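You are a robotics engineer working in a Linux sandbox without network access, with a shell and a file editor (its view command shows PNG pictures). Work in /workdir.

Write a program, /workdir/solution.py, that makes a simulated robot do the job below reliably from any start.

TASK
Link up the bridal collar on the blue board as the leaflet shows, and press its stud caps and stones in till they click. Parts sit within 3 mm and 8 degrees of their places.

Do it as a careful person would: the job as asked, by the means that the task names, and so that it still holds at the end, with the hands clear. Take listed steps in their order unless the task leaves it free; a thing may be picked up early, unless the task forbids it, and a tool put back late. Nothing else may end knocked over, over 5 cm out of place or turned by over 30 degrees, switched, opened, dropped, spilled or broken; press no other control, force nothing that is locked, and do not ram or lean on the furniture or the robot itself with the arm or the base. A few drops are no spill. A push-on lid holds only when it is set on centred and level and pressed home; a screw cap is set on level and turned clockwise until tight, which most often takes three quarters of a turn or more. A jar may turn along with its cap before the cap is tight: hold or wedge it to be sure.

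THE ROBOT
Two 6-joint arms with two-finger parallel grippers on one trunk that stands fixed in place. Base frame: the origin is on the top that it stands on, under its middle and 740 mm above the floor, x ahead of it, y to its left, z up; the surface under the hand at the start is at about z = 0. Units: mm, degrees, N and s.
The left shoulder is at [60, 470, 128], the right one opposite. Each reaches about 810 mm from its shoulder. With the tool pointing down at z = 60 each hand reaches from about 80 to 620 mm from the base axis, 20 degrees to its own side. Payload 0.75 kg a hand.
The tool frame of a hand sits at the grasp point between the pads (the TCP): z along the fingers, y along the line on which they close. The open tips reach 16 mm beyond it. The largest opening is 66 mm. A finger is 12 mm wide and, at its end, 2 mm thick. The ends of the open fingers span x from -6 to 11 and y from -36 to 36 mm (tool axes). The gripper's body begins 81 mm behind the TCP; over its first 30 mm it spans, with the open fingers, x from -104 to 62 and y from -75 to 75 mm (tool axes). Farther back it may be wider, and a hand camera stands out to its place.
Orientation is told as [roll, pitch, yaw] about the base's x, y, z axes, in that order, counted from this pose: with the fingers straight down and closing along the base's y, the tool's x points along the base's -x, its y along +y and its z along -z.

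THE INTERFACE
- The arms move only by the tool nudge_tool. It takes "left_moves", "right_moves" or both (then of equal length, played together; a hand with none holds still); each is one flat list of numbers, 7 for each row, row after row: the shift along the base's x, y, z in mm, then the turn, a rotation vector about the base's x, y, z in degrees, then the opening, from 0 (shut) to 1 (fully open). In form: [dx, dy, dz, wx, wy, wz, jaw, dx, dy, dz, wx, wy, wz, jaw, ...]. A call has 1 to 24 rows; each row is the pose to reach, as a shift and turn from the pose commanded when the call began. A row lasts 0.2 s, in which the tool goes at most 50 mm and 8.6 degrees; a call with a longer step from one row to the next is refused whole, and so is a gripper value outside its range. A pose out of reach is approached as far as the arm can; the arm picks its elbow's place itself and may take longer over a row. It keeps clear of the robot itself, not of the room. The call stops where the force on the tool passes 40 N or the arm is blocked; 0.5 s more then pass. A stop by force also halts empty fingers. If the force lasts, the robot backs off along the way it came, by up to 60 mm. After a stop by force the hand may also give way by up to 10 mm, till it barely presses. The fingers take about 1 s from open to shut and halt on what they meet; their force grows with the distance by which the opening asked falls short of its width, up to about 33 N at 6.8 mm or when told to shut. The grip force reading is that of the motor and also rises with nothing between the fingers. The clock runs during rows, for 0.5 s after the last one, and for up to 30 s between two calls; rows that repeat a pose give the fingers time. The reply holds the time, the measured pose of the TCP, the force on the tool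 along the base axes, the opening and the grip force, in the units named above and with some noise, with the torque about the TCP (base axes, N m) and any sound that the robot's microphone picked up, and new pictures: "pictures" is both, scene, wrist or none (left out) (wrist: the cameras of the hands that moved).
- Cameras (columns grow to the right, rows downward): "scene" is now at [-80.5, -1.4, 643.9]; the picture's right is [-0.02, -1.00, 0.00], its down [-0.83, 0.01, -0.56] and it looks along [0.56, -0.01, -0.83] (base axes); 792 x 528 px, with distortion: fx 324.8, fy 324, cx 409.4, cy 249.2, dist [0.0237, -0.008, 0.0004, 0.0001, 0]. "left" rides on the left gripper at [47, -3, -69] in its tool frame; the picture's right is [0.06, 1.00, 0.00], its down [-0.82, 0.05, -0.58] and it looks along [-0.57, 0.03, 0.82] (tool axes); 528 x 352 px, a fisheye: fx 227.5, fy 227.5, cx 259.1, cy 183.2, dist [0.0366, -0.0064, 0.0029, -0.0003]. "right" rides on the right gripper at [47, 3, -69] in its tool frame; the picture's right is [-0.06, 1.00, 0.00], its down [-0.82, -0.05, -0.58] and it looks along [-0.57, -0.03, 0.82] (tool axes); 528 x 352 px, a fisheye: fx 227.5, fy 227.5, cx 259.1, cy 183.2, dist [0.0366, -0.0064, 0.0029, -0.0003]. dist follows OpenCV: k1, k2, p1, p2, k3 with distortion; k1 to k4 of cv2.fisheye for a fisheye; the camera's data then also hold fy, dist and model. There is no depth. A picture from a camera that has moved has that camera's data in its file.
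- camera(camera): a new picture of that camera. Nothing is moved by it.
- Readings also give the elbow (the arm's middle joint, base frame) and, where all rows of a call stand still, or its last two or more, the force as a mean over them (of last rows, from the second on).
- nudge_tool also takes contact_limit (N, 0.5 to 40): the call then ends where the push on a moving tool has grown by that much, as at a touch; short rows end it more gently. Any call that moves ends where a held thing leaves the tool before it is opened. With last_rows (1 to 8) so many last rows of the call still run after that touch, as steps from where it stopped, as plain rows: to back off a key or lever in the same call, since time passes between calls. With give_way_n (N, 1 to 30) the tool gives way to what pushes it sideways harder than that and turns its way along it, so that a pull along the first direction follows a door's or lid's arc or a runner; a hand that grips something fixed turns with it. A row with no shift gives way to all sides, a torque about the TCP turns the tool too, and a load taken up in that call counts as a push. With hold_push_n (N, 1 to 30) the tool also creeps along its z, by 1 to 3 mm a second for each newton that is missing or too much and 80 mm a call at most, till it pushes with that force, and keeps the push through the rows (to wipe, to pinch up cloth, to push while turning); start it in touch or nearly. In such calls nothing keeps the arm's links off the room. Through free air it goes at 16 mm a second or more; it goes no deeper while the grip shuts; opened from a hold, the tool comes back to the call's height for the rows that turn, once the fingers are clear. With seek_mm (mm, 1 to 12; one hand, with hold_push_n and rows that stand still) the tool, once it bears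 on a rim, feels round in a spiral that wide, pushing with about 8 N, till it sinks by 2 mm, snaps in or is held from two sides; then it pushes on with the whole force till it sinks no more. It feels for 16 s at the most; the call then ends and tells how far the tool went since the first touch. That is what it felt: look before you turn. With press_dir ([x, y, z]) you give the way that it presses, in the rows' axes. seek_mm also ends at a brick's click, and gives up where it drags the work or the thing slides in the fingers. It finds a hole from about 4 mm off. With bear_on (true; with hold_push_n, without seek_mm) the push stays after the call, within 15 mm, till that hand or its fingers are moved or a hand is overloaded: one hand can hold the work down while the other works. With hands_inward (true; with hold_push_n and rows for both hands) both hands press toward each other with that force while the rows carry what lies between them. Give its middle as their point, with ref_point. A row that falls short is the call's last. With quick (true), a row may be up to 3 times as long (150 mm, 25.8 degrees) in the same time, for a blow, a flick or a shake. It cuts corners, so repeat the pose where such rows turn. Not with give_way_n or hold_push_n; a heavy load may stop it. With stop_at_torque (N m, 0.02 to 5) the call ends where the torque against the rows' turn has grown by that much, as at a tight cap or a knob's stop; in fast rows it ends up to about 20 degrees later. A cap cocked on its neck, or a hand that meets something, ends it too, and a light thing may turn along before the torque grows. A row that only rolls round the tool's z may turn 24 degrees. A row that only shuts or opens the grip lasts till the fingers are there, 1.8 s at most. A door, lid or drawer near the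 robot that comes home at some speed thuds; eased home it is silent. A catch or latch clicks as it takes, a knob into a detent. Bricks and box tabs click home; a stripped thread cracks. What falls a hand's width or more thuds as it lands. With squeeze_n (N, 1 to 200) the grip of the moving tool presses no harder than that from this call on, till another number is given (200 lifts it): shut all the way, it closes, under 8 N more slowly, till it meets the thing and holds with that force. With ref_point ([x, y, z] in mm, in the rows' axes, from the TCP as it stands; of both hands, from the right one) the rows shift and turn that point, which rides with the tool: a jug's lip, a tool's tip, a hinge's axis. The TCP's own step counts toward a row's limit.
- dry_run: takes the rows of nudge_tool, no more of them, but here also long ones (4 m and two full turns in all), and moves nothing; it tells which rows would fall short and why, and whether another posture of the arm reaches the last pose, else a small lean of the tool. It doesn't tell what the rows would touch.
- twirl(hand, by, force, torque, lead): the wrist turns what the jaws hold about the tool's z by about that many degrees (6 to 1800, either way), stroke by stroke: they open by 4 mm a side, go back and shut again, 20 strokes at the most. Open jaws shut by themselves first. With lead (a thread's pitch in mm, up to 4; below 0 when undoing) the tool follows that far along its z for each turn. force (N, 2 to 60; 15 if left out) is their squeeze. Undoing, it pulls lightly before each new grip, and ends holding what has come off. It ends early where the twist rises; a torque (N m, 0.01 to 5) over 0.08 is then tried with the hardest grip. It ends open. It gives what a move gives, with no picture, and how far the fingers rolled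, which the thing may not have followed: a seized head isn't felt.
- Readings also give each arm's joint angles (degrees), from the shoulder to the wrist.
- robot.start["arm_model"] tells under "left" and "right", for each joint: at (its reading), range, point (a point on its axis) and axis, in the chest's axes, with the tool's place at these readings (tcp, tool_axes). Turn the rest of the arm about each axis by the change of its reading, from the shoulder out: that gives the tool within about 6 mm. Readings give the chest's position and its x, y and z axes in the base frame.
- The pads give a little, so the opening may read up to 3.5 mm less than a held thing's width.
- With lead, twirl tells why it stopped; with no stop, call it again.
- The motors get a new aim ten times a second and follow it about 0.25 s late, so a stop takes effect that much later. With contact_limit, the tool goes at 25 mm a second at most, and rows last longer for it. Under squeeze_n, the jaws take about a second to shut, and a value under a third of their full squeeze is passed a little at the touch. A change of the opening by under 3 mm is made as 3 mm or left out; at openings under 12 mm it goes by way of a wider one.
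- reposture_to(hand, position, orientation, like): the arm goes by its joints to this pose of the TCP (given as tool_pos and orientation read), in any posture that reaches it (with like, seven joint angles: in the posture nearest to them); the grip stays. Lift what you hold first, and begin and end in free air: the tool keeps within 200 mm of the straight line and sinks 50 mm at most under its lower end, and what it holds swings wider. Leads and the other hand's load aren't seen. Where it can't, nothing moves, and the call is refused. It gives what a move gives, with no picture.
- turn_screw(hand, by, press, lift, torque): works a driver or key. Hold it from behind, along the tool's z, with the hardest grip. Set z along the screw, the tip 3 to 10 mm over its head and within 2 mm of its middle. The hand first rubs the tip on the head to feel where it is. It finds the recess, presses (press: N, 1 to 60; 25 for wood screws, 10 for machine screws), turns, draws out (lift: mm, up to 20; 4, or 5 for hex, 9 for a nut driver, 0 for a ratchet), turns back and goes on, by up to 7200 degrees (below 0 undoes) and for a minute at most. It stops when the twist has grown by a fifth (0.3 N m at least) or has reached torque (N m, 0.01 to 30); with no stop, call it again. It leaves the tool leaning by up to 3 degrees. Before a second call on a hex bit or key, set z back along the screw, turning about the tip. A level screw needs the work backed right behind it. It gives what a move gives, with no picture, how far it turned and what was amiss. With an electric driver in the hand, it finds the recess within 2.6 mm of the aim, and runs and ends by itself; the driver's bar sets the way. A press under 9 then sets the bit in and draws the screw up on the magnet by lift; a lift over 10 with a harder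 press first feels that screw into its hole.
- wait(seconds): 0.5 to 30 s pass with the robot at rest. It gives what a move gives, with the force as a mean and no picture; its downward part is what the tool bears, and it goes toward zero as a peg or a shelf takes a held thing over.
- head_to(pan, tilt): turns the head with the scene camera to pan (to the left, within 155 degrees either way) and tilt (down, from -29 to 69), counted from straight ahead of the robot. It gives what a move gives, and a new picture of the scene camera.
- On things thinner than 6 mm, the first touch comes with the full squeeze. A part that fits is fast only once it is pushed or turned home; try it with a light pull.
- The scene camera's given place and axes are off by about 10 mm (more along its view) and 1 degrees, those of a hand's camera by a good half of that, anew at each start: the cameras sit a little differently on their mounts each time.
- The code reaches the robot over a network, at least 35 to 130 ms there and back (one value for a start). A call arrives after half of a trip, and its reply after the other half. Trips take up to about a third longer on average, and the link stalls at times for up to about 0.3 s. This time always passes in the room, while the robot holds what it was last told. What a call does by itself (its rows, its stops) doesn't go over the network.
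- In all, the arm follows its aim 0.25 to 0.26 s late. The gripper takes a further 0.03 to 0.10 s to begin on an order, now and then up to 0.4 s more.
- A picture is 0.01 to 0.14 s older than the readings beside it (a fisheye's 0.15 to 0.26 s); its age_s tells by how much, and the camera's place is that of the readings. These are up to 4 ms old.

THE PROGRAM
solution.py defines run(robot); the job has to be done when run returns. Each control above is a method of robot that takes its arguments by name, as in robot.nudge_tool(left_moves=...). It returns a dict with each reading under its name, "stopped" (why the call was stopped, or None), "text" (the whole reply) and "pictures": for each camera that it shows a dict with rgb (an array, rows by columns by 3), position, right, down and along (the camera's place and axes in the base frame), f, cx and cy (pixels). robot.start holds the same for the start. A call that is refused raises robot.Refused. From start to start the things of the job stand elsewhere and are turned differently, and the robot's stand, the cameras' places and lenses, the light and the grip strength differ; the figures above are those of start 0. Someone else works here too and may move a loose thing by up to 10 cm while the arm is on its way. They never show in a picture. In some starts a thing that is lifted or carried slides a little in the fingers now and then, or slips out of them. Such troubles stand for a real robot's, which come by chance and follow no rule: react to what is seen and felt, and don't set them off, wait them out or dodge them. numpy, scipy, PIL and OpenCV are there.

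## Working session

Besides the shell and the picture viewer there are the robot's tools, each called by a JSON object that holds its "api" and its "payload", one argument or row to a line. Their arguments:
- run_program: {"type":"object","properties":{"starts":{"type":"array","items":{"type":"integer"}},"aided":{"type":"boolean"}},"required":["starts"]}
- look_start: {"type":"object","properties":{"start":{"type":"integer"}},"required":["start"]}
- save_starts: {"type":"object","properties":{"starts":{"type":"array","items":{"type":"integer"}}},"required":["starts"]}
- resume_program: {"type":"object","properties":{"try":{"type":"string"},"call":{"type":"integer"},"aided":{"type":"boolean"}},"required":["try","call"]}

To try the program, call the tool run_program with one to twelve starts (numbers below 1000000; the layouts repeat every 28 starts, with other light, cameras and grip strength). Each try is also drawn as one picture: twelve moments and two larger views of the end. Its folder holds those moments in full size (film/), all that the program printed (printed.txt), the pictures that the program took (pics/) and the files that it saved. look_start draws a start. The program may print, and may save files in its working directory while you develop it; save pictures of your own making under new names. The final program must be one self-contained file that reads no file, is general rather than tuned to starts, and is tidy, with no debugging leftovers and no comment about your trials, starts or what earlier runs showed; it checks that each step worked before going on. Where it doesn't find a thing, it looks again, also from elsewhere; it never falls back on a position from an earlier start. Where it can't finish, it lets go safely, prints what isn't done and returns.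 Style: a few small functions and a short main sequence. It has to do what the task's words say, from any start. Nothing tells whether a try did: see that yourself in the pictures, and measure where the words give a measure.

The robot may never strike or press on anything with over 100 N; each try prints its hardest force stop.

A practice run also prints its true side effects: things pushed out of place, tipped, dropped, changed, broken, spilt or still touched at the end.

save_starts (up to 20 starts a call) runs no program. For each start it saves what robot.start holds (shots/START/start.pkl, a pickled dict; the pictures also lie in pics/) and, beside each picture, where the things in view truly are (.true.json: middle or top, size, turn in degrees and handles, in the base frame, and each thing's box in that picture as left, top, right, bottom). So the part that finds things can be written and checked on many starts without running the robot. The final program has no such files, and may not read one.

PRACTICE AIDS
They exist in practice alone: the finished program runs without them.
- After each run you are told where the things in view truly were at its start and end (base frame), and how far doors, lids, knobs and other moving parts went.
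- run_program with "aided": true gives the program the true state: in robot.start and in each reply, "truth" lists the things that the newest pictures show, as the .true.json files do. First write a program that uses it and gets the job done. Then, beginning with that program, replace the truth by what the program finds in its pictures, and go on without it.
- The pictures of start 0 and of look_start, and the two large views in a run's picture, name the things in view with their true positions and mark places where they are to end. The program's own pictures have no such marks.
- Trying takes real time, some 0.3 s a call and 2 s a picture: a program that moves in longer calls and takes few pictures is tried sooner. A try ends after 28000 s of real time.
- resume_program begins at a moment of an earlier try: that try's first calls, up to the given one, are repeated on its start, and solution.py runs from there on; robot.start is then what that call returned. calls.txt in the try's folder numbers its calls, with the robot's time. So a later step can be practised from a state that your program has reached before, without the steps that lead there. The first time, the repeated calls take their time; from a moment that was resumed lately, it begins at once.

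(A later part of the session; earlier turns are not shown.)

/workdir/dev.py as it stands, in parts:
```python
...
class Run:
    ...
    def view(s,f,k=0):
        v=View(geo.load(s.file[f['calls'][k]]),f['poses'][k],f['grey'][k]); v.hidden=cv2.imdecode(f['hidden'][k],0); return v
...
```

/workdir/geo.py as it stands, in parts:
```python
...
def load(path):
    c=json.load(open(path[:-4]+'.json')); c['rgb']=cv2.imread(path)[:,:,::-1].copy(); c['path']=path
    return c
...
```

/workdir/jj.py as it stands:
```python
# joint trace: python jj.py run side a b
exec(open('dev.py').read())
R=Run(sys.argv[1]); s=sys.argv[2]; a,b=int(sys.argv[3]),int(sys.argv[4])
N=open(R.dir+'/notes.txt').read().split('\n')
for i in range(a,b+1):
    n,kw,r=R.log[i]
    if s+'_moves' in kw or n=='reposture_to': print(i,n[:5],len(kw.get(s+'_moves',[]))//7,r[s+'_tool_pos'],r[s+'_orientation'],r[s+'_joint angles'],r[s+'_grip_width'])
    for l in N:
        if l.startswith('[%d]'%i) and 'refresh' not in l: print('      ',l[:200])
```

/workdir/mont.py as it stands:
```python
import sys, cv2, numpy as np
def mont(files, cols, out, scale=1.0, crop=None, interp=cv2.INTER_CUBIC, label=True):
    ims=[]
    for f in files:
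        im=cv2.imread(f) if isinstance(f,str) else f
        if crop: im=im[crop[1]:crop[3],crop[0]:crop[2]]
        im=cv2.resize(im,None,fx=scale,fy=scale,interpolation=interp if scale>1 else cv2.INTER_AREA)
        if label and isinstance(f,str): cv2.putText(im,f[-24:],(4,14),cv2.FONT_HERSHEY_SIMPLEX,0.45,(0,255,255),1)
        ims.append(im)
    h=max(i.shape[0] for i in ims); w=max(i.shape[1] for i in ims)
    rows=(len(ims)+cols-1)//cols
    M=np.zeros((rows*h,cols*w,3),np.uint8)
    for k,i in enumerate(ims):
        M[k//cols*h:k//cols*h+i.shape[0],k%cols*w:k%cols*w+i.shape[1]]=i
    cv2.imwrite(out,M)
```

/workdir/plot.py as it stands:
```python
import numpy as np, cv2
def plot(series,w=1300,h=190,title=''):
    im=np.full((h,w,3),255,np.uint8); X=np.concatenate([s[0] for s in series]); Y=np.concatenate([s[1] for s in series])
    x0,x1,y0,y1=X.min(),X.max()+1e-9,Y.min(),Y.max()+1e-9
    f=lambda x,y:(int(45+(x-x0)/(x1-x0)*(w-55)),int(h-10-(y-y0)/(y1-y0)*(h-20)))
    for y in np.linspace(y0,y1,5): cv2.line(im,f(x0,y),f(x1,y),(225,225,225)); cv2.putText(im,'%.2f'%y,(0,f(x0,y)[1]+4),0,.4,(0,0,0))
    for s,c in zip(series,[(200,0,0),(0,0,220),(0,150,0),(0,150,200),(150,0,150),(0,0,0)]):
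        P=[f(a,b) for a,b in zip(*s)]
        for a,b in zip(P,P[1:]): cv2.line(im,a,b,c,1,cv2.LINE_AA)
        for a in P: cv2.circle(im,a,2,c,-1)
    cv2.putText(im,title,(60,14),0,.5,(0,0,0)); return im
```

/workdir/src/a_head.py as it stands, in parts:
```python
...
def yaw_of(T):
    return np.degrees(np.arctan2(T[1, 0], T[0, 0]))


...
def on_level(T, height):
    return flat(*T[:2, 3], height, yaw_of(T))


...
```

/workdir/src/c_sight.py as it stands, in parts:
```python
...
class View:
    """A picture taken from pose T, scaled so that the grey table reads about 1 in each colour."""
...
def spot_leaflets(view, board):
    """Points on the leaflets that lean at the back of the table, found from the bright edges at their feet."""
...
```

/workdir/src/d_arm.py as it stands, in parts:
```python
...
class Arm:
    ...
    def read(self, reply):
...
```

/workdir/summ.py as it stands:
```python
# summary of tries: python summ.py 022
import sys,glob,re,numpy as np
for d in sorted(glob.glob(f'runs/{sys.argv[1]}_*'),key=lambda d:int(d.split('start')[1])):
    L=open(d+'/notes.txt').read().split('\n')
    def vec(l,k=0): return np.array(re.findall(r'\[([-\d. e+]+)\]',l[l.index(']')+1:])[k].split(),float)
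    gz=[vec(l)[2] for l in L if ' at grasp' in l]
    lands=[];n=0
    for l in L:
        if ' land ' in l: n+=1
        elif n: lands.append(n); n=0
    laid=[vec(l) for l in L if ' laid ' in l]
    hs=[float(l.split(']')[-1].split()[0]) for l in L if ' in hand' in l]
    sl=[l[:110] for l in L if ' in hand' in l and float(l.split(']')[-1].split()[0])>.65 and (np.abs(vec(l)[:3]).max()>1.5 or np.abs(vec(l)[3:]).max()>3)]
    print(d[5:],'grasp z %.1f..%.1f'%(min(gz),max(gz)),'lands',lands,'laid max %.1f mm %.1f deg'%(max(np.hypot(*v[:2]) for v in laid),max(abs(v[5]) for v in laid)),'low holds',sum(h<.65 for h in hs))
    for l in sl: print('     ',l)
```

```bash
cd /workdir && cat > t3.py <<'E'
import glob,re,numpy as np
rows={}
for d in sorted(glob.glob('runs/02[12]_*')):
    L=open(d+'/notes.txt').read().split('\n'); part=None; lean=0
    def vec(l,k=0): return np.array(re.findall(r'\[([-\d. e+]+)\]',l[l.index(']')+1:])[k].split(),float)
    for i,l in enumerate(L):
        m=re.search(r'plan (.*) (left|right) .* lean ([\d.]+)',l)
        if m: part=m[1]; lean=float(m[3])
        if ' land ' in l:
            nx=[x for x in L[i+1:i+12] if ' bear' in x and ' land ' not in L[i+1]][:1]
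            nb=[x.split()[2] for x in L[i+1:i+10] if ' bear' in x and x.split()[-1]!='0'][:1]
            rows.setdefault(part,[]).append((d[5:],l.split()[0],round(lean),vec(l,0),vec(l,1)[:3].round(1),vec(l,2), 'final' if ' land ' not in L[i+1] else '', vec(nx[0])[:3].round(1) if nx else '',nb))
for p in ('stud cap','white stone','red stone','blue stone','green stone'):
    print(p)
    for r in rows[p]: print('  ',*r)
E
python t3.py
```

```text
stud cap
   021_start3 [195] 0 [0. 0.] [0.1 0.7 3.4] [0.1 0.8 2.6] final [-0.4 -0.4  1.2] ['11']
   021_start3 [218] 10 [0. 0.] [-0.2  0.5  3.4] [0.7 0.9 1.9] final [-0.1 -0.2  1.2] ['11']
   021_start3 [242] 0 [0. 0.] [0.4 0.2 1.5] [-0.1  0.8  3.4] final [ 0.3 -1.   0.5] ['4']
   021_start3 [270] 20 [0. 0.] [0.2 0.2 2.6] [1.1 2.6 2.8] final [0.  0.  0.2] ['4']
   021_start4 [208] 0 [0. 0.] [ 1.  -0.3  1.6] [-0.5  2.2  2.3] final [-0.9 -2.2  2.2] ['11']
   021_start4 [237] 0 [0. 0.] [-0.5  0.8  4.1] [0.1 1.  3.9]   ['4']
   021_start4 [238] 0 [0. 0.] [-0.2  0.4  1.2] [0.4 1.5 6. ] final [ 0.4 -1.   1. ] ['4']
   021_start4 [264] 0 [0. 0.] [ 0.1 -1.   1.4] [1.1 0.5 4.8] final [-0.6 -0.8  1.4] ['4']
   021_start4 [295] 0 [0. 0.] [-0.5 -0.7  2.6] [0.9 2.8 7. ] final [-1.4 -0.9  2.5] ['4']
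   022_start1 [221] 0 [0. 0.] [-0.3  0.6  4.1] [ 0.  -3.3  3.7]   ['4']
   022_start1 [222] 0 [0. 0.] [0.6 0.4 0.7] [-1.   1.8  8.6] final [ 1.2 -0.1  0.4] ['4']
   022_start1 [247] 0 [0. 0.] [0.2 1.  2.7] [0.9 0.2 1.8] final [0.2 0.3 0.6] ['4']
   022_start1 [271] 0 [0. 0.] [0.7 0.7 4.6] [1.4 0.1 3.2]   ['11']
   022_start1 [272] 0 [0. 0.] [0.2 1.3 2.2] [0.9 0.7 3.4] final [1.4 0.2 1.3] ['11']
   022_start1 [300] 10 [0. 0.] [-0.  -1.3  5.6] [ 1.4 -0.1  3.2]   ['4']
   022_start1 [301] 10 [0. 0.] [ 0.5 -1.8  3.6] [ 0.8 -0.9  2.5]   ['4']
   022_start1 [303] 10 [0. 0.] [ 0.7 -2.4  6. ] [ 0.3 -3.2  3.2]   ['4']
   022_start1 [304] 10 [0. 0.] [ 0.5 -1.5  1.5] [ 0.7 -3.1  1.3] final [ 0.4 -0.3  0.5] ['4']
   022_start13 [219] 0 [0. 0.] [0.1 0.2 2.1] [-0.3  2.6  2.9] final [-0.6 -0.1  0.8] ['4']
   022_start13 [243] 0 [0. 0.] [-0.4 -0.6  2.8] [-0.1  1.   3.9] final [-0.2 -0.6  1.9] ['4']
   022_start13 [281] 0 [0. 0.] [0.  0.3 4.5] [ 0.4 -0.8  1.5]   ['11']
   022_start13 [282] 0 [0. 0.] [0.1 0.5 3. ] [1.7 1.2 3.2] final [-0.4 -0.   1.4] ['11']
   022_start13 [310] 0 [0. 0.] [-1.1  0.4  2.3] [1.9 3.3 4.4] final [-1.3 -0.4  2.1] ['4']
   022_start21 [250] 0 [0. 0.] [0.  0.4 3.1] [-0.2  0.   4.1] final [-0.6 -1.1  1.2] ['4']
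   022_start21 [273] 0 [0. 0.] [-0.6  0.6  2.1] [1.  0.8 2.8] final [-0.8  0.1  2. ] ['11']
   022_start21 [296] 0 [0. 0.] [0.2 0.  2.7] [1.5 0.9 2.4] final [ 1.3 -0.2  1.7] ['11']
   022_start23 [212] 0 [0. 0.] [0.2 0.3 2. ] [0.6 1.4 3.1] final [ 0.9 -0.9  0.1] ['4']
   022_start23 [233] 0 [0. 0.] [-0.6  0.2  2.8] [1.2 1.1 2.1] final [-1.5 -0.1  0.3] ['4']
   022_start23 [257] 20 [0. 0.] [-0.5 -0.1  0.5] [0.4 0.3 3.8] final [0.1 1.8 0.3] ['4']
   022_start23 [282] 0 [0. 0.] [1.9 0.1 5.8] [1.1 1.  7.7]   []
   022_start23 [283] 0 [0. 0.] [2.  1.3 5.4] [ 1.3  1.2 10.9]   ['11']
   022_start23 [286] 0 [0. 0.] [1.3 1.5 5.6] [ 2.   5.8 10.4]   ['11']
   022_start23 [287] 0 [0. 0.] [0.9 1.8 4.5] [ 2.4  5.8 11.1]   ['11']
   022_start23 [292] 0 [0. 0.] [0.4 1.7 5.1] [0.7 2.2 2.2]   ['11']
   022_start23 [293] 0 [0. 0.] [0.8 1.6 3.8] [-0.1  3.1  3.8]   ['11']
   022_start23 [295] 0 [ 0.   -0.25] [0.8 0.6 3.7] [ 3.7  8.  -1.1]   ['11']
   022_start23 [296] 0 [ 0.   -0.25] [-0.1  0.2  0.2] [-3.7 -9.7  0. ] final [ 0.4 -0.2  1.2] ['11']
   022_start26 [205] 0 [0. 0.] [-0.6  0.1  1.5] [2.3 1.3 3.3] final [-0.5  1.2  0.7] ['4']
   022_start26 [227] 0 [0. 0.] [-0.6  0.4  2.2] [1.2 2.  2.9] final [ 0.3 -0.5  1.6] ['11']
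   022_start26 [249] 0 [0. 0.] [ 0.8 -0.6  2.2] [1.2 1.9 6. ] final [-0.5  0.4  1.8] ['4']
   022_start5 [208] 0 [0. 0.] [-0.5 -1.1  4.4] [ 0.8 -0.3  4.6]   ['11']
   022_start5 [209] 0 [0. 0.] [ 0.7 -0.4  1.8] [-0.4 -0.8  2.7] final [-0.5  0.3  1.4] ['11']
   022_start5 [236] 0 [0. 0.] [ 0.5 -0.3  2. ] [0.4 2.2 1.8] final [ 0.6 -0.7  0.2] ['4']
   022_start5 [259] 0 [0. 0.] [0.1 1.8 5.2] [1.2 2.8 3.7]   ['11']
   022_start5 [260] 0 [0. 0.] [0.1 1.3 2.4] [-0.1  2.3  3. ] final [-0.5  0.3  1.6] ['11']
   022_start5 [300] 0 [0. 0.] [ 0.6 -1.   3. ] [ 0.7 -0.9  1.8] final [0.4 0.9 0.4] ['4']
   022_start6 [206] 0 [0. 0.] [-0.2  0.2  1.8] [1.3 3.  2.9] final [-0.1 -0.1  0.4] ['4']
   022_start6 [229] 0 [0. 0.] [-0.3 -0.   2.8] [1.3 2.1 2.8] final [ 0.1 -0.2  1.5] ['11']
   022_start6 [252] 0 [0. 0.] [0.1 0.2 1.7] [0.5 1.3 2.3] final [-0.9  0.8  1.6] ['11']
   022_start6 [278] 0 [0. 0.] [ 0.2 -0.7  0.2] [-1.3 -2.5  3.1] final [0.  0.2 0.4] ['4']
white stone
   021_start3 [293] 0 [0. 0.] [0.5 1.6 5.2] [ 1.   1.5 15.9]   ['11']
   021_start3 [294] 0 [0. 0.] [0.7 1.6 5. ] [ 0.  -0.5 14.2]   ['11']
   021_start3 [296] 0 [ 0.   -0.25] [0.8 0.3 1.6] [-0.2  1.2  9.8] final [ 0.5 -0.2  1.3] ['11']
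   021_start3 [324] 0 [0. 0.] [-0.  -0.1  3. ] [0.4 2.9 2.6] final [0.6 1.  1.4] ['11']
   021_start4 [322] 0 [0. 0.] [-0.2 -1.   2.7] [-2.9 -4.   7.3] final [ 0.4 -0.4  1.4] ['4']
   021_start4 [349] 0 [0. 0.] [1.  0.1 3.3] [-0.7  1.2  9.9]   ['11']
   021_start4 [350] 0 [0. 0.] [1.  1.  3.4] [-1.7 -9.4  2.1]   ['11']
   021_start4 [352] 0 [-0.25 -0.25] [1.5 0.4 3.1] [ 0.   2.3 15.1] final [-0.2  1.9  2. ] ['11']
   022_start1 [328] 0 [0. 0.] [0.2 0.7 1.4] [1.5 1.7 3.1] final [ 0.4 -0.1  0.6] ['4']
   022_start1 [353] 0 [0. 0.] [0.8 0.2 0.4] [-0.2  0.9  7.6] final [-0.8 -0.2  1.5] ['16']
   022_start13 [333] 0 [0. 0.] [0.5 1.  2.3] [-0.3  2.6  3. ] final [-0.4  0.1  1.7] ['11']
   022_start13 [357] 0 [0. 0.] [0.1 0.1 2.1] [ 1.1 -1.8  7.7] final [-1.  -0.7  2. ] ['11']
   022_start23 [321] 0 [0. 0.] [ 0.5 -0.4  2. ] [1.4 2.1 3.9] final [1.4 0.3 0.9] ['11']
   022_start23 [346] 0 [0. 0.] [0.8 2.1 6. ] [ 0.5  0.4 15. ]   ['11']
   022_start23 [347] 0 [0. 0.] [0.9 2.2 5.9] [ 1.7  1.7 16.4]   ['11']
   022_start23 [349] 0 [0. 0.] [0.9 0.4 1.4] [1.1 1.7 5.8] final [0.8 0.2 1.2] ['11']
   022_start5 [325] 0 [0. 0.] [0.7 1.  1.9] [0.9 1.2 3.8] final [ 1.2 -0.5  0.9] ['11']
   022_start5 [354] 20 [0. 0.] [-0.2  0.4  1.2] [ 2.2 -2.5  4.9] final [-0.5 -0.4  0.9] ['11']
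   022_start6 [298] 0 [0. 0.] [-0.1 -0.5  1.9] [0.9 0.8 4. ] final [-0.4 -0.5  1.7] ['16']
   022_start6 [321] 0 [0. 0.] [ 1.2 -0.4  1.6] [0.8 3.5 3. ] final [ 0.2 -0.3  1.3] ['16']
red stone
   021_start3 [350] 0 [0. 0.] [-0.  -0.4  2. ] [-0.4  2.4  8.7] final [-0.2 -0.8  1.7] ['11']
   021_start4 [377] 0 [0. 0.] [-0.8 -0.2  4.4] [-1.6 -1.4 10.6]   []
   021_start4 [378] 0 [0. 0.] [-0.8 -0.1  4.4] [-2.  -4.8 11.1]   []
   021_start4 [380] 0 [0.5 0. ] [0.3 0.5 4.4] [ 0.1 -0.8 14.3]   []
   021_start4 [381] 0 [0.5 0. ] [0.2 0.6 4.4] [-0.2 -1.8 16.5]   []
   021_start4 [384] 0 [ 0.5  -0.75] [0.6 0.5 4.5] [ 1.1  2.3 14. ]   []
   021_start4 [385] 0 [ 0.5  -0.75] [0.6 0.5 4.4] [ 0.3  1.3 15.7]   []
   021_start4 [387] 0 [ 0.25 -1.  ] [0.7 0.2 4.4] [-0.1  0.7 13. ]   []
   021_start4 [388] 0 [ 0.25 -1.  ] [0.7 0.3 4.4] [ 1.7  2.9 14.9]   []
   021_start4 [390] 0 [ 0.25 -1.  ] [-0.1 -1.6  4.4] [-0.4 -1.1 10.5]   []
   021_start4 [391] 0 [ 0.25 -1.  ] [-0.1 -1.6  4.4] [-0.6 -2.1 15.3]   []
   021_start4 [394] 0 [ 1.   -0.75] [ 0.6 -1.1  4.5] [-1.8 -3.3 10.6]   []
   021_start4 [395] 0 [ 1.   -0.75] [ 0.6 -1.1  4.4] [-0.4 -3.  16. ]   []
   021_start4 [397] 0 [-1.    1.25] [-0.2  2.5  5.2] [ 1.1  0.8 15.2]   []
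   021_start4 [398] 0 [-1.    1.25] [-0.3  2.5  5.1] [ 1.4  0.9 16.5]   []
   021_start4 [401] 0 [-1.25  0.75] [-2.5  0.3  4.9] [-2.4 -3.5  8.9]   []
   021_start4 [402] 0 [-1.25  0.75] [-1.9  1.2  5. ] [-1.2 -2.9 11.4] final  []
   021_start4 [428] 0 [0. 0.] [0.6 1.2 5. ] [ 1.1  1.6 15.2]   ['4']
   021_start4 [429] 0 [0. 0.] [0.6 1.2 5. ] [-0.8  2.3 13.1]   ['4']
   021_start4 [431] 0 [-0.25 -0.25] [-1.1  0.6  3.3] [0.2 0.  7.1]   ['4']
   021_start4 [432] 0 [-0.25 -0.25] [-1.1  0.7  3.2] [-0.1  0.  14. ] final [-0.2  1.6  1.4] ['4']
   022_start1 [375] 0 [0. 0.] [ 0.2 -0.1  0.9] [2.2 2.3 5.9] final [-0.2  0.3  1.7] ['11']
   022_start13 [386] 10 [0. 0.] [0.3 0.8 3.6] [1.  2.3 3. ]   ['11']
   022_start13 [387] 10 [0. 0.] [0.2 0.3 1. ] [ 2.9  5.1 11.9] final [0.1 1.3 1.7] ['11']
   022_start23 [372] 10 [0. 0.] [-0.9  1.   4.5] [ 1.5 -1.7  9.5]   ['11']
   022_start23 [373] 10 [0. 0.] [0.  0.7 3.9] [-0.7 -0.6  9.4]   ['11']
   022_start23 [375] 10 [ 0.  -0.5] [ 0.6 -0.4  1.5] [0.7 1.  5.2] final [-0.5  0.8  1.6] ['11']
   022_start5 [389] 20 [0. 0.] [0.8 0.6 4.2] [ 1.7  1.2 11.4]   []
   022_start5 [390] 20 [0. 0.] [0.9 0.8 4.2] [ 0.  -2.4  9. ]   []
   022_start5 [392] 20 [-0.25 -0.25] [-0.4 -0.7  4.5] [-0.5 -0.5  7. ]   []
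   022_start5 [393] 20 [-0.25 -0.25] [-0.3 -0.2  4.5] [-3.4 -7.7  4.7]   []
   022_start5 [395] 20 [ 0.5  -0.75] [ 1.9 -2.6  4.5] [ 0.5 -3.7  9.7]   []
   022_start5 [396] 20 [ 0.5  -0.75] [2.8 1.3 4.7] [-4.  -9.8  3.4]   []
   022_start5 [398] 20 [ 0.5  -0.75] [ 0.3 -1.5  4.5] [ 0.8 -2.7  8.3]   []
   022_start5 [399] 20 [ 0.5  -0.75] [0.9 0.9 4.1] [-2.5 -7.6  6.2]   []
   022_start5 [401] 20 [ 0.5 -1. ] [ 0.7 -2.1  4.4] [ 1.6 -1.3 10.6]   []
   022_start5 [402] 20 [ 0.5 -1. ] [1.1 0.5 4.3] [-2.7 -9.2  4.7]   []
   022_start5 [404] 20 [ 0.25 -1.  ] [ 0.7 -0.2  4. ] [ 1.5 -0.1  9.6]   []
   022_start5 [405] 20 [ 0.25 -1.  ] [0.3 0.8 3.2] [ 1.6  3.6 10.9] final [0.8 2.  5.2] []
   022_start6 [349] 20 [0. 0.] [0.7 0.5 3. ] [1.6 0.7 8.4] final [0.  0.4 1.8] ['11']
blue stone
   021_start3 [378] 0 [0. 0.] [0.4 1.  3.5] [1.8 2.7 5.5]   ['11']
   021_start3 [379] 0 [0. 0.] [0.2 0.5 0.9] [1.  2.2 5. ] final [-0.7 -0.4  1.2] ['11']
   021_start3 [409] 10 [0. 0.] [1.  1.3 1.9] [-0.2  1.9  8.9] final [0.1 0.3 1.3] ['11']
   021_start4 [456] 0 [0. 0.] [-0.   0.4  2. ] [1.1 2.  5.3] final [-0.9 -1.3  1.3] ['16']
   021_start4 [498] 0 [0. 0.] [ 0.5 -1.4  3.2] [ 0.7 -1.6  2.2] final [1.  0.1 1.1] ['11']
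   022_start1 [396] 0 [0. 0.] [ 0.4 -0.6  1.6] [0.3 0.5 3.2] final [-0.8  0.3  1.2] ['11']
   022_start1 [433] 0 [0. 0.] [-0.8 -0.5  2. ] [ 0.9 -1.9  2.1] final [-0.3 -1.6  0.8] ['11']
   022_start13 [412] 0 [0. 0.] [0.2 1.2 1.1] [0.6 1.5 6.1] final [-0.2  0.   0.2] ['4']
   022_start13 [450] 0 [0. 0.] [ 0.1 -0.5  1.5] [ 0.4 -1.   4.2] final [-0.3  0.4  0.9] ['11']
   022_start23 [422] 0 [0. 0.] [ 0.1 -1.   1.7] [2.4 0.9 5. ] final [0.9 0.4 0.9] ['4']
   022_start23 [450] 0 [0. 0.] [-0.5 -0.1  0.8] [ 1.1 -2.   2.5] final [-0.3  0.7  1.1] ['11']
   022_start6 [373] 0 [0. 0.] [-0.2 -0.   1.8] [1.9 0.8 7.3] final [-0.1  0.3  1.4] ['11']
   022_start6 [411] 0 [0. 0.] [-0.6 -0.5  0.6] [ 0.7 -1.8  3. ] final [-0.1  0.2  1.1] ['16']
green stone
   021_start3 [435] 0 [0. 0.] [0.3 1.1 3.9] [-1.   0.5  8.7]   ['11']
   021_start3 [436] 0 [0. 0.] [0.8 0.6 1.4] [0.3 0.7 1.9] final [0.4 0.2 0.9] ['11']
   021_start3 [463] 0 [0. 0.] [ 0.3 -0.1  1.2] [0.4 1.3 4.5] final [-1.  -0.3  1. ] ['16']
   021_start4 [524] 0 [0. 0.] [0.  0.4 3.3] [-0.6 -0.7 10.4] final [0.9 1.2 1.3] ['11']
   021_start4 [551] 0 [0. 0.] [0.2 1.  3.1] [-0.4  1.5  9.7] final [-0.   1.   2.1] ['11']
   022_start1 [457] 0 [0. 0.] [0.7 0.2 1.6] [-0.3 -0.1  3.1] final [1.  0.2 1. ] ['16']
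   022_start1 [484] 0 [0. 0.] [ 0.4 -0.2  0.4] [-3.5 -6.3  4.4] final [-0.4 -0.6  1.2] ['16']
   022_start13 [490] 0 [0. 0.] [-0.1 -0.1  1.4] [0.8 1.7 4.7] final [-0.7 -0.4  1.2] ['16']
   022_start13 [522] 0 [0. 0.] [0.4 0.  1.5] [1.4 3.5 7.1] final [-1.2  0.4  1.2] ['16']
   022_start23 [475] 0 [0. 0.] [0.6 1.4 4.6] [-0.5 -0.6 14.3]   ['16']
   022_start23 [476] 0 [0. 0.] [0.7 1.6 4.4] [ 0.7 -0.3 16.5]   ['16']
   022_start23 [478] 0 [0. 0.] [0.8 0.4 1.1] [-0.6  0.3  5.7] final [-0.5  0.3  0.8] ['16']
   022_start23 [505] 0 [0. 0.] [-0.6 -1.5  4.5] [ 0.6  1.6 13. ]   ['11']
   022_start23 [506] 0 [0. 0.] [-0.4 -1.1  4.5] [-3.3 -3.3 12.5]   ['11']
   022_start23 [510] 0 [0.   0.25] [ 0.7 -0.2 -0.3] [2.1 3.3 4.8] final [-0.3 -0.5  0.9] ['11']
   022_start6 [439] 0 [0. 0.] [-0.6  0.6  1.3] [0.4 1.9 5.6] final [0.3 0.2 1. ] ['11']
   022_start6 [467] 0 [0. 0.] [0.4 1.1 2. ] [0.7 3.4 2.3] final [-0.  -0.   1.3] ['16']
```

```bash
cd /workdir && grep -l "seek_mm\|hold_push" runs/*/solution.py old/* old/*/* 2>/dev/null; python jj.py 021_start4 left 370 404 | cut -c1-200 | grep -v land;  python jj.py 021_start4 right 370 404 | cut -c1-200; sed -n 375,382p runs/021_start4/calls.txt | cut -c1-150
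```

```text
       [370] at grasp [ 0.39  0.06  2.74  0.02 -0.04  0.05]
       [371] in hand red stone [-0.19 -0.02 -0.1   0.   -0.   -0.  ] 0.97 20.2
       [375] in hand red stone [-0.14 -0.17 -0.    0.    0.    0.  ] 1.0 20.2
       [402] TROUBLE the red stone does not go down into its place
370 nudge 2 [77.5, -153.8, 20.9] [1.2, 4.2, 52.4] [84.7, 7.9, 0.0, 123.1, 4.2, 52.1, 29.7] 20.2
       [370] at grasp [ 0.39  0.06  2.74  0.02 -0.04  0.05]
       [371] in hand red stone [-0.19 -0.02 -0.1   0.   -0.   -0.  ] 0.97 20.2
372 nudge 4 [77.1, -153.5, 45.2] [1.5, 4.2, 52.5] [84.7, 4.8, 0.0, 121.5, 4.3, 56.6, 29.8] 20.2
373 nudge 24 [254.8, -44.2, 87.4] [-4.5, 2.7, -51.2] [63.5, 27.1, 0.0, 78.8, 4.5, 77.1, 113.5] 20.2
374 nudge 2 [253.3, -43.2, 61.3] [-4.3, 2.6, -51.6] [63.8, 28.6, 0.0, 81.4, 4.4, 72.8, 113.9] 20.2
       [375] in hand red stone [-0.14 -0.17 -0.    0.    0.    0.  ] 1.0 20.2
376 nudge 6 [226.0, -43.9, 48.5] [-4.4, 2.2, -52.0] [66.9, 27.5, 0.0, 85.9, 4.4, 69.4, 117.1] 20.2
377 nudge 5 [226.1, -43.7, 44.4] [-4.2, 2.4, -51.7] [66.9, 27.7, 0.0, 86.3, 4.4, 68.5, 116.8] 20.2
       [377] land [0. 0.] [-0.83 -0.19  4.37  0.1  -0.01  0.12] [-1.6 -1.4 10.6]
378 nudge 3 [226.1, -43.6, 44.4] [-4.2, 2.4, -51.7] [66.9, 27.7, 0.0, 86.3, 4.4, 68.5, 116.7] 20.2
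       [378] land [0. 0.] [-0.83 -0.09  4.37  0.1  -0.01  0.11] [-2.  -4.8 11.1]
379 nudge 3 [227.1, -44.6, 48.6] [-4.7, 2.0, -51.5] [66.8, 27.7, 0.0, 85.5, 4.3, 70.0, 116.6] 20.2
380 nudge 5 [227.2, -42.9, 44.5] [-4.4, 2.3, -51.6] [66.8, 28.0, 0.0, 85.8, 4.4, 68.9, 116.6] 20.2
       [380] land [0.5 0. ] [ 0.27  0.52  4.42 -0.12  0.06  0.19] [ 0.1 -0.8 14.3]
381 nudge 4 [227.1, -42.9, 44.4] [-4.2, 2.4, -51.6] [66.8, 28.0, 0.0, 86.0, 4.4, 68.7, 116.6] 20.2
       [381] land [0.5 0. ] [ 0.17  0.6   4.37  0.09 -0.02  0.21] [-0.2 -1.8 16.5]
382 nudge 3 [227.8, -42.1, 48.3] [-4.4, 2.4, -51.5] [66.8, 27.9, 0.0, 85.2, 4.5, 69.7, 116.5] 20.2
383 nudge 2 [227.6, -42.9, 50.5] [-4.1, 2.5, -51.5] [66.8, 27.4, 0.0, 85.7, 4.5, 69.4, 116.5] 20.2
384 nudge 5 [227.5, -43.0, 44.5] [-4.1, 2.4, -51.8] [66.8, 27.9, 0.0, 86.1, 4.5, 68.5, 116.7] 20.2
       [384] land [ 0.5  -0.75] [ 0.6   0.53  4.49  0.17 -0.09  0.01] [ 1.1  2.3 14. ]
385 nudge 4 [227.5, -43.0, 44.4] [-4.1, 2.5, -51.8] [66.8, 27.8, 0.0, 86.2, 4.5, 68.4, 116.7] 20.2
       [385] land [ 0.5  -0.75] [ 0.57  0.54  4.39  0.24 -0.03  0.01] [ 0.3  1.3 15.7]
386 nudge 3 [227.2, -44.2, 48.4] [-4.4, 2.4, -51.8] [66.7, 27.5, 0.0, 85.9, 4.5, 69.4, 116.7] 20.2
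387 nudge 5 [227.6, -43.2, 44.5] [-4.3, 2.2, -51.8] [66.8, 28.0, 0.0, 85.9, 4.3, 68.8, 116.8] 20.2
       [387] land [ 0.25 -1.  ] [ 0.72  0.25  4.45 -0.12 -0.07 -0.01] [-0.1  0.7 13. ]
388 nudge 4 [227.6, -43.3, 44.4] [-4.0, 2.5, -51.8] [66.8, 27.8, 0.0, 86.3, 4.4, 68.3, 116.7] 20.2
       [388] land [ 0.25 -1.  ] [ 0.69  0.27  4.42  0.3  -0.1   0.02] [ 1.7  2.9 14.9]
389 nudge 3 [226.8, -45.3, 50.7] [-4.3, 2.4, -51.8] [66.7, 27.0, 0.0, 86.3, 4.5, 69.3, 116.7] 20.2
390 nudge 5 [226.8, -45.1, 44.4] [-4.3, 2.2, -51.9] [66.8, 27.6, 0.0, 86.5, 4.4, 68.6, 116.8] 20.2
       [390] land [ 0.25 -1.  ] [-0.07 -1.65  4.36 -0.11 -0.06 -0.09] [-0.4 -1.1 10.5]
391 nudge 3 [226.8, -45.0, 44.4] [-4.3, 2.3, -51.9] [66.8, 27.6, 0.0, 86.5, 4.4, 68.6, 116.8] 20.2
       [391] land [ 0.25 -1.  ] [-0.09 -1.55  4.36 -0.03  0.   -0.08] [-0.6 -2.1 15.3]
392 nudge 3 [228.8, -42.0, 52.9] [-4.0, 2.5, -51.7] [66.7, 27.4, 0.0, 85.2, 4.4, 69.8, 116.7] 20.2
393 nudge 2 [228.2, -44.0, 51.3] [-4.2, 2.4, -51.6] [66.7, 27.3, 0.0, 85.7, 4.4, 69.6, 116.6] 20.2
394 nudge 6 [227.5, -44.5, 44.6] [-4.5, 2.2, -51.8] [66.7, 27.9, 0.0, 86.1, 4.5, 69.0, 116.7] 20.2
       [394] land [ 1.   -0.75] [ 0.61 -1.14  4.5  -0.25  0.08 -0.01] [-1.8 -3.3 10.6]
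395 nudge 4 [227.5, -44.5, 44.5] [-4.5, 2.3, -51.8] [66.7, 27.9, 0.0, 86.1, 4.5, 68.9, 116.7] 20.2
       [395] land [ 1.   -0.75] [ 0.59 -1.13  4.4  -0.18  0.14 -0.  ] [-0.4 -3.  16. ]
396 nudge 3 [227.2, -41.5, 51.6] [-4.5, 2.3, -51.9] [66.8, 27.8, 0.0, 84.7, 4.5, 70.4, 117.0] 20.2
397 nudge 6 [226.7, -41.1, 45.2] [-4.1, 2.3, -52.0] [67.0, 28.0, 0.0, 85.7, 4.3, 68.8, 117.2] 20.2
       [397] land [-1.    1.25] [-0.19  2.48  5.2   0.12 -0.16 -0.21] [ 1.1  0.8 15.2]
398 nudge 4 [226.6, -41.2, 45.0] [-3.8, 2.5, -52.0] [67.0, 27.8, 0.0, 86.0, 4.3, 68.3, 117.2] 20.2
       [398] land [-1.    1.25] [-0.31  2.5   5.07  0.47 -0.25 -0.19] [ 1.4  0.9 16.5]
399 nudge 3 [224.7, -44.9, 49.0] [-4.8, 2.1, -51.7] [67.0, 27.5, 0.0, 85.9, 4.5, 69.9, 116.9] 20.2
400 nudge 2 [224.5, -44.4, 49.8] [-4.6, 2.1, -51.8] [67.1, 27.4, 0.0, 85.8, 4.4, 69.8, 117.1] 20.2
401 nudge 5 [224.5, -43.2, 45.0] [-4.4, 2.4, -51.6] [67.1, 27.7, 0.0, 86.2, 4.6, 68.8, 116.8] 20.2
       [401] land [-1.25  0.75] [-2.47  0.27  4.92 -0.03  0.13  0.2 ] [-2.4 -3.5  8.9]
402 nudge 4 [225.1, -42.4, 45.0] [-4.1, 2.6, -51.6] [67.1, 27.7, 0.0, 86.3, 4.6, 68.4, 116.8] 20.2
       [402] land [-1.25  0.75] [-1.88  1.19  4.98  0.32  0.04  0.22] [-1.2 -2.9 11.4]
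       [402] TROUBLE the red stone does not go down into its place
403 nudge 3 [226.0, -44.2, 58.9] [-4.0, 2.4, -51.4] [67.0, 26.4, 0.0, 85.6, 4.2, 70.4, 116.7] 20.2
404 nudge 24 [87.1, -168.8, 90.4] [1.9, 4.2, 53.2] [82.5, -2.4, 0.0, 120.4, 4.1, 64.8, 27.4] 20.2
375 552.4 s camera
376 554.3 s nudge_tool
377 555.9 s nudge_tool
378 557.0 s nudge_tool
379 558.2 s nudge_tool
380 559.8 s nudge_tool
381 561.2 s nudge_tool
382 562.4 s nudge_tool
```

```bash
cd /workdir && python summ.py 022 | cut -c1-200; python jj.py 022_start5 right 375 391 | cut -c1-200; cat > solution.py <<'E'
def run(robot):
    def show(r):
        print([l for l in r['text'].split('\n') if l and not l.startswith(('left', 'chest', 'head', 'pictures', 'right_elbow'))])
    show(robot.start)
    show(robot.nudge_tool(right_moves=[0] * 7 * 2, hold_push_n=12, seek_mm=3, press_dir=[0, 0, -1], pictures='wrist'))
    show(robot.nudge_tool(right_moves=[0] * 7 * 2))
E
```

```text
022_start1 grasp z -0.8..1.6 lands [1, 1, 1, 1, 1, 2, 1, 2, 4, 1, 1, 1, 1, 1, 1, 1] laid max 1.0 mm 2.3 deg low holds 2
      [158] in hand link plate [-0.43  0.02 -3.03 -0.25  1.07  0.63] 0.96 20.8
      [176] in hand link plate [-0.04  0.11 -4.04  0.54  0.   -0.32] 0.91 20.8
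022_start5 grasp z -0.9..1.5 lands [2, 1, 1, 2, 1, 2, 1, 2, 1, 1, 1, 12] laid max 1.1 mm 1.7 deg low holds 2
      [107] in hand right end plate [-1.71 -0.12  0.42  0.35 -0.24  0.76] 0.91 18.1
      [378] in hand red stone [ 1.99 -0.   -0.68  0.    0.   -0.  ] 1.0 19.9
022_start6 grasp z -0.3..1.4 lands [1, 1, 1, 1, 1, 1, 1, 1, 1, 1, 1, 1, 1, 1, 1, 1] laid max 1.3 mm 2.2 deg low holds 3
022_start13 grasp z -0.7..1.9 lands [1, 1, 1, 1, 1, 1, 1, 2, 1, 1, 1, 2, 1, 1, 1, 1] laid max 1.1 mm 1.4 deg low holds 2
022_start21 grasp z -0.4..1.7 lands [1, 1, 1, 3, 2, 1, 1, 1] laid max 1.6 mm 2.1 deg low holds 0
022_start23 grasp z -2.4..1.6 lands [1, 1, 1, 1, 1, 1, 1, 1, 8, 1, 3, 3, 1, 1, 3, 3] laid max 2.1 mm 0.8 deg low holds 2
      [127] in hand left end plate [ 2.45 -0.2   0.52  0.11 -0.04  0.96] 0.92 17.7
022_start26 grasp z -0.3..1.1 lands [1, 1, 1, 1, 1, 1, 1, 1] laid max 0.8 mm 0.5 deg low holds 0
      [85] in hand right end plate [ 2.2  -0.05  0.03 -0.   -0.11 -1.42] 0.94 18.0
022_start27 grasp z -0.4..0.8 lands [1, 1] laid max 0.4 mm 0.5 deg low holds 0
       [375] measure red stone [ 396.41 -143.14    0.      0.      0.      0.  ] 1.0
376 nudge 3 [392.6, -137.0, 21.4] [-3.2, -19.0, 2.5] [51.9, 25.3, 0.0, 97.8, -22.0, 48.9, 63.3] 33.0
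377 nudge 2 [393.4, -136.6, 21.6] [-3.1, -19.1, 2.5] [51.9, 25.3, 0.0, 97.7, -22.1, 48.8, 63.3] 19.9
       [377] at grasp [-1.38 -2.02  0.05 -0.19  0.13 -0.29]
       [378] in hand red stone [ 1.99 -0.   -0.68  0.    0.   -0.  ] 1.0 19.9
379 nudge 4 [391.5, -138.4, 46.2] [-3.3, -18.8, 2.1] [51.9, 22.8, 0.0, 96.5, -20.8, 52.8, 61.9] 19.9
380 nudge 24 [263.6, 3.6, 81.0] [1.4, -18.3, 122.0] [60.4, 29.7, 0.0, 77.5, 18.3, 66.3, -68.4] 19.9
381 nudge 2 [258.2, 12.1, 59.9] [1.3, -18.7, 122.5] [61.2, 31.9, 0.0, 78.0, 19.0, 63.3, -69.1] 19.9
       [382] in hand red stone [-0.08 -0.03  0.03  0.    0.   -0.  ] 0.6 19.9
383 nudge 2 [227.1, 10.8, 55.7] [1.6, -17.9, 122.0] [64.6, 29.6, 0.0, 82.6, 18.3, 60.6, -65.7] 19.9
384 nudge 2 [226.5, 9.4, 59.5] [1.9, -18.4, 122.3] [64.4, 29.2, 0.0, 82.8, 18.9, 61.1, -66.5] 19.9
385 nudge 2 [228.5, 11.8, 62.8] [1.3, -18.7, 122.6] [64.4, 29.1, 0.0, 82.2, 18.9, 61.1, -66.6] 19.9
386 nudge 2 [228.1, 11.3, 61.2] [1.3, -18.7, 122.5] [64.4, 29.1, 0.0, 82.6, 19.0, 60.7, -66.6] 19.9
       [387] in hand red stone [ 0.19  0.07 -0.01  0.   -0.    0.  ] 0.78 19.9
388 nudge 4 [228.7, 9.2, 48.7] [1.2, -18.5, 122.5] [64.3, 29.7, 0.0, 84.1, 19.2, 58.7, -67.4] 19.9
389 nudge 5 [229.0, 9.8, 42.8] [1.1, -18.9, 122.3] [64.2, 30.2, 0.0, 84.6, 19.7, 57.6, -67.9] 19.9
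       [389] land [0. 0.] [ 0.85  0.64  4.25  0.46 -0.09 -0.17] [ 1.7  1.2 11.4]
390 nudge 3 [229.0, 9.9, 42.7] [1.0, -19.0, 122.6] [64.2, 30.2, 0.0, 84.6, 19.8, 57.5, -68.2] 19.9
       [390] land [0. 0.] [ 0.87  0.78  4.16  0.59 -0.13  0.1 ] [ 0.  -2.4  9. ]
391 nudge 3 [226.3, 8.7, 49.0] [1.5, -18.4, 122.5] [64.5, 29.6, 0.0, 84.2, 19.1, 59.0, -67.2] 19.9
```

{"api": "resume_program", "payload": {
  "try": "022_start5",
  "call": 388
}}

```text
start 5: the program ran to its end; ended at 635 s after 2 calls; force stops 0; side effects: collar middle is still touched; collar stone0 is still touched; picture: runs/023_start5/film.png
truly, at the start (base frame, mm): long pendant plate middle [14.0, 121.0, 6.0], turned 155.0 degrees; left end plate middle [444.0, 329.0, 5.0], turned 6.0 degrees; right end plate middle [244.0, 232.0, 5.0], turned -112.0 degrees; link plate middle [71.0, 264.0, 4.0], turned 36.0 degrees; link plate middle [290.0, 343.0, 4.0], turned 101.0 degrees; stud cap middle [345.0, -164.0, 6.0], turned -101.0 degrees; stud cap middle [336.0, -328.0, 6.0], turned 26.0 degrees; stud cap middle [98.0, -270.0, 6.0], turned 13.0 degrees; stud cap middle [90.0, -64.0, 6.0], turned -141.0 degrees; red cabochon middle [388.0, -130.0, 8.0], turned 62.0 degrees; white cabochon middle [60.0, -222.0, 7.0], turned 66.0 degrees; white cabochon middle [86.0, 3.0, 7.0], turned 36.0 degrees; green cabochon middle [165.0, -238.0, 8.0], turned 30.0 degrees; green cabochon middle [170.0, -185.0, 8.0], turned 168.0 degrees; blue cabochon middle [272.0, -287.0, 8.0], turned 103.0 degrees; blue cabochon middle [212.0, -185.0, 8.0], turned -120.0 degrees
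truly, at the end (base frame, mm): long pendant plate middle [198.0, 20.0, 22.0], turned -91.0 degrees; left end plate middle [291.0, 116.0, 21.0], turned -155.0 degrees; right end plate middle [291.0, -77.0, 21.0], turned -27.0 degrees; link plate middle [231.0, -36.0, 20.0], turned -58.0 degrees; link plate middle [230.0, 76.0, 20.0], turned -120.0 degrees; stud cap middle [256.0, -51.0, 26.0], turned -127.0 degrees; stud cap middle [255.0, 92.0, 26.0], turned 109.0 degrees; stud cap middle [228.0, -6.0, 26.0], turned 27.0 degrees; stud cap middle [229.0, 47.0, 26.0], turned 157.0 degrees; red cabochon middle [222.0, 21.0, 28.0], turned -179.0 degrees; white cabochon middle [196.0, 20.0, 25.0], turned -11.0 degrees; white cabochon middle [173.0, 21.0, 25.0], turned 34.0 degrees; green cabochon middle [165.0, -238.0, 8.0], turned 30.0 degrees; green cabochon middle [170.0, -185.0, 8.0], turned 168.0 degrees; blue cabochon middle [272.0, -287.0, 8.0], turned 103.0 degrees; blue cabochon middle [212.0, -185.0, 8.0], turned -120.0 degrees
['t: 620.0', 'right_tool_pos: [228.8, 9.4, 48.5]', 'right_orientation: [1.2, -18.5, 122.5]', 'right_contact_force: [0.2, 3.3, 2.1]', 'right_wrist_torque: [-0.17, 0.08, 0.08]', 'right_grip_width: 19.9', 'right_finger_force: 26.6', 'right_joint angles: [64.3, 29.7, 0.0, 84.1, 19.2, 58.7, -67.4]', "right joints allow a turn about the tool's z of: [240.0, -100.0]"]
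['t: 633.6', 'right_tool_pos: [227.9, 12.4, 38.8]', 'right_orientation: [1.2, -18.8, 121.0]', 'right_contact_force: [-0.6, -2.5, 4.8]', 'right_mean force: [0.54, 1.62, 10.09]', 'right_wrist_torque: [0.07, -0.04, -0.04]', 'right_grip_width: 20.2', 'right_finger_force: 26.5', 'right_joint angles: [64.5, 30.7, 0.0, 84.6, 19.5, 56.8, -66.4]', "right joints allow a turn about the tool's z of: [240.0, -110.0]", 'the right tool went since the first touch: [-1.0, 2.5, -4.3]', 'stopped in row 2 (right hand): it sank and bears again, or is held from two sides; the commanded pose is now the measured one']
['t: 634.6', 'right_tool_pos: [227.8, 12.3, 38.9]', 'right_orientation: [1.2, -18.8, 121.0]', 'right_contact_force: [-0.5, -1.3, 4.3]', 'right_mean force: [0.29, -1.8, 4.19]', 'right_wrist_torque: [-0.08, 0.04, 0.01]', 'right_grip_width: 20.2', 'right_finger_force: 27.0', 'right_joint angles: [64.5, 30.7, 0.0, 84.6, 19.6, 56.8, -66.4]', "right joints allow a turn about the tool's z of: [240.0, -110.0]"]
```

```bash
cd /workdir && grep -n "plan\|TROUBLE\|measure" runs/022_start21/notes.txt | tail -42 | head -16 | cut -c1-160; python - <<'E'
exec(open('dev.py').read())
R=Run('022_start21')
print([ (i,list(l[2]['pictures'])) for i,l in enumerate(R.log) if l[2]['pictures'] and 300<i<345])
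E
```

```text
243:[345] measure stud cap [ 509.   -354.95    0.      0.      0.      0.  ] 0.98
244:[345] plan stud cap right 82.72 lean 35.0 relay
245:[345] TROUBLE no hand can bring the stud cap to its place
246:[351] plan stud cap right 82.72 lean 35.0 relay
248:[354] measure stud cap [ 509.48 -354.65    0.      0.      0.      0.  ] 0.95
249:[354] plan stud cap right 83.08 lean 35.0 relay
250:[354] plan stud cap right 83.08 lean 35.0 relay
252:[356] measure stud cap [ 509.94 -354.53    0.      0.      0.      0.  ] 0.98
253:[356] plan stud cap right 83.28 lean 35.0 relay
254:[356] plan stud cap right 83.28 lean 35.0 relay
256:[358] measure stud cap [ 509.3 -355.     0.     0.     0.     0. ] 0.93
257:[358] plan stud cap right 82.74 lean 35.0 relay
258:[358] plan stud cap right 82.74 lean 35.0 relay
260:[360] measure stud cap [ 509.36 -354.87    0.      0.      0.      0.  ] 0.97
261:[360] plan stud cap right 82.86 lean 35.0 relay
262:[360] TROUBLE no hand can bring the stud cap to its place
[(306, ['scene']), (309, ['right']), (311, ['right']), (313, ['right']), (315, ['right']), (324, ['right']), (326, ['right']), (328, ['right']), (330, ['right']), (339, ['right']), (341, ['right']), (343, ['right'])]
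```

View /workdir/runs/022_start21/film.png

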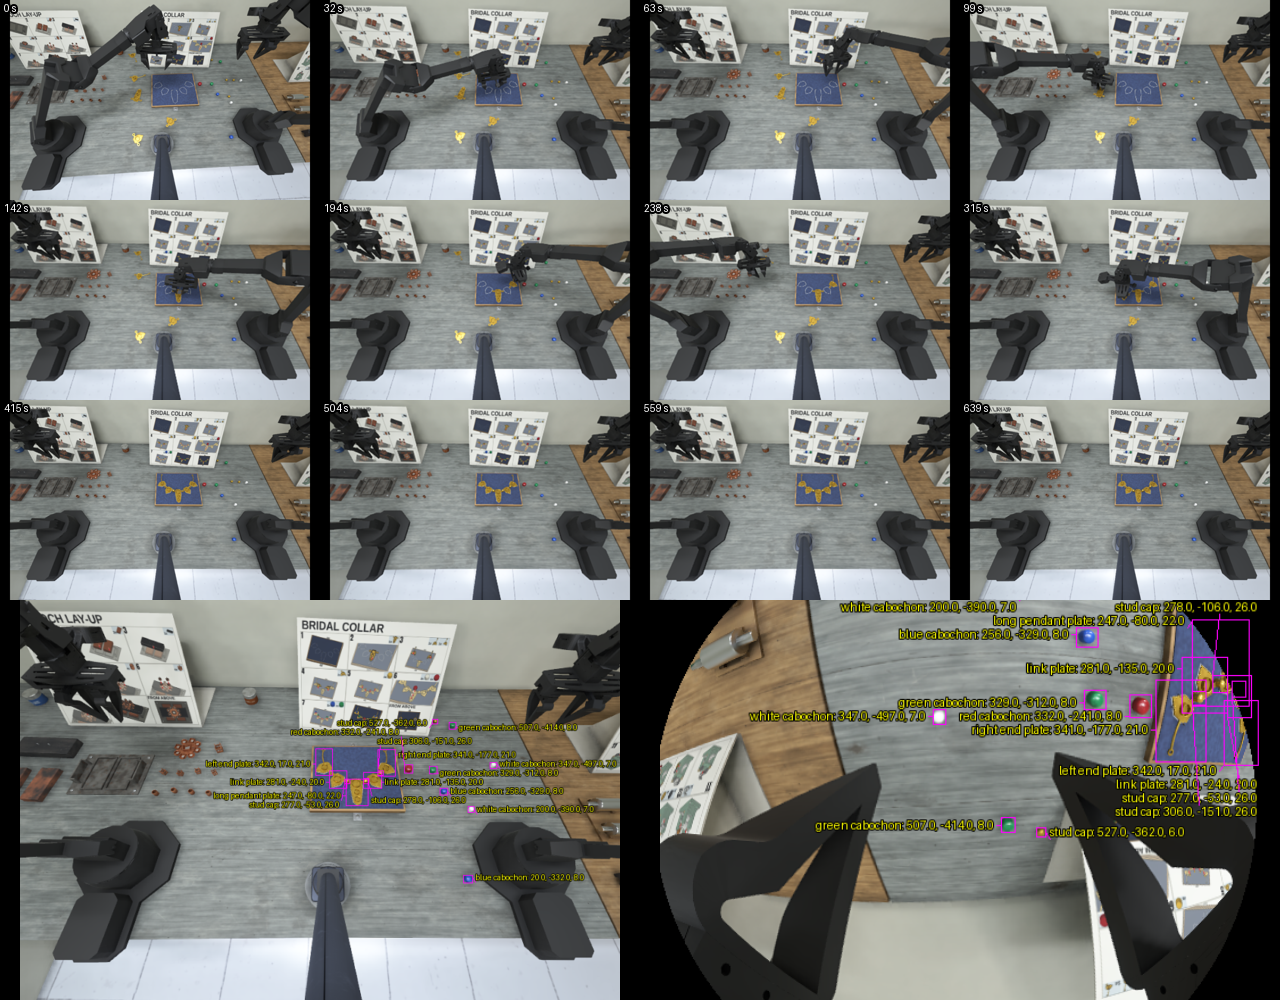

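```bash
cd /workdir && cat > t4.py <<'E'
exec(open('dev.py').read())
R=Run('022_start21')
f=[f for f in R.fits if f['by']=='spot_plate'][0]
b=[f for f in R.fits if f['by']=='spot_board'][0]
v=View(geo.load(R.file[b['calls'][0]]),f['poses'][0],f['grey'][0])
board=on_level(b['T'],16); L=spot_leaflets(v,board); F=L[L[:,2]==0]
print(board[:2,3],yaw_of(board)); print(F[:,:2].astype(int).tolist())
a=show(v,[(L[L[:,2]%45==0],np.eye(4))],(560,-250,80),100,3)
ims=[a]
for g in R.fits:
    if g['by']=='measure' and g['calls'][0] in (309,343):
        w=R.view(g); ims.append(cv2.resize(show(w,[(L[L[:,2]%45==0],np.eye(4))],None,0,2),(900,600)))
cv2.imwrite('v/a.png',np.hstack(ims[:2]))
E
python t4.py
```

```text
[282.47 -73.66] -89.87032933577954
[[712, -428], [708, -424], [708, -420], [708, -416], [708, -412], [708, -408], [708, -404], [708, -400], [708, -396], [708, -392], [708, -388], [708, -384], [708, -380], [576, -376], [568, -372], [556, -368], [544, -364], [536, -360], [524, -356], [516, -352], [508, -348], [496, -344], [484, -340], [472, -336], [464, -332], [456, -328], [444, -324], [444, -320], [444, -316], [444, -312], [444, -308], [444, -304], [444, -300], [444, -296], [444, -292], [444, -288], [444, -284], [444, -280], [444, -276], [444, -272], [444, -268], [444, -264], [444, -260], [444, -256], [444, -252], [444, -248], [444, -244], [444, -240], [448, -236], [448, -232], [448, -228], [448, -224], [448, -220], [448, -216], [448, -212], [448, -208], [448, -204], [448, -200], [448, -196], [448, -192], [448, -188], [448, -184], [448, -180], [448, -176], [452, -172], [452, -168], [452, -164], [452, -160], [452, -156], [452, -152], [452, -148], [452, -144], [452, -140], [452, -136], [452, -132], [452, -128], [452, -124], [452, -120], [452, -116], [452, -112], [452, -108], [452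, -104], [452, -100], [456, -96], [456, -92], [456, -88], [456, -84], [456, -80], [456, -76], [456, -72], [456, -68], [456, -64], [456, -60], [456, -56], [456, -52], [456, -48], [456, -44], [456, -40], [456, -36], [456, -32], [456, -28], [456, -24], [460, -20], [460, -16], [460, -12], [460, -8], [460, -4], [460, 0], [460, 4], [460, 8], [460, 12], [460, 16], [460, 20], [464, 24], [464, 28], [464, 32], [464, 36], [464, 40], [464, 44], [464, 48], [464, 52], [464, 56], [464, 60], [464, 64], [464, 68], [464, 72], [464, 76], [464, 80], [464, 84], [464, 88], [464, 92], [464, 96], [468, 100], [472, 104], [612, 108], [612, 112], [680, 164], [680, 168], [680, 172], [680, 176], [680, 180], [680, 184], [680, 188], [680, 192], [680, 196], [680, 200], [680, 204], [680, 208], [680, 212], [680, 216], [680, 220], [472, 428], [472, 432], [472, 436], [472, 440], [472, 444], [472, 448], [472, 452], [472, 456], [472, 460], [472, 464], [472, 468], [472, 472], [472, 476], [472, 480], [472, 484], [472, 488], [472, 492], [472, 496], [472, 500], [472, 504], [472, 508], [472, 512], [472, 516], [472, 520], [472, 524], [472, 528], [472, 532], [472, 536], [472, 540], [472, 544], [472, 548], [472, 552], [472, 556], [472, 560], [472, 564], [472, 568], [472, 572], [472, 576], [472, 580], [472, 584], [472, 588], [472, 592], [472, 596], [472, 600], [472, 604], [472, 608], [472, 612], [472, 616], [472, 620]]
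```

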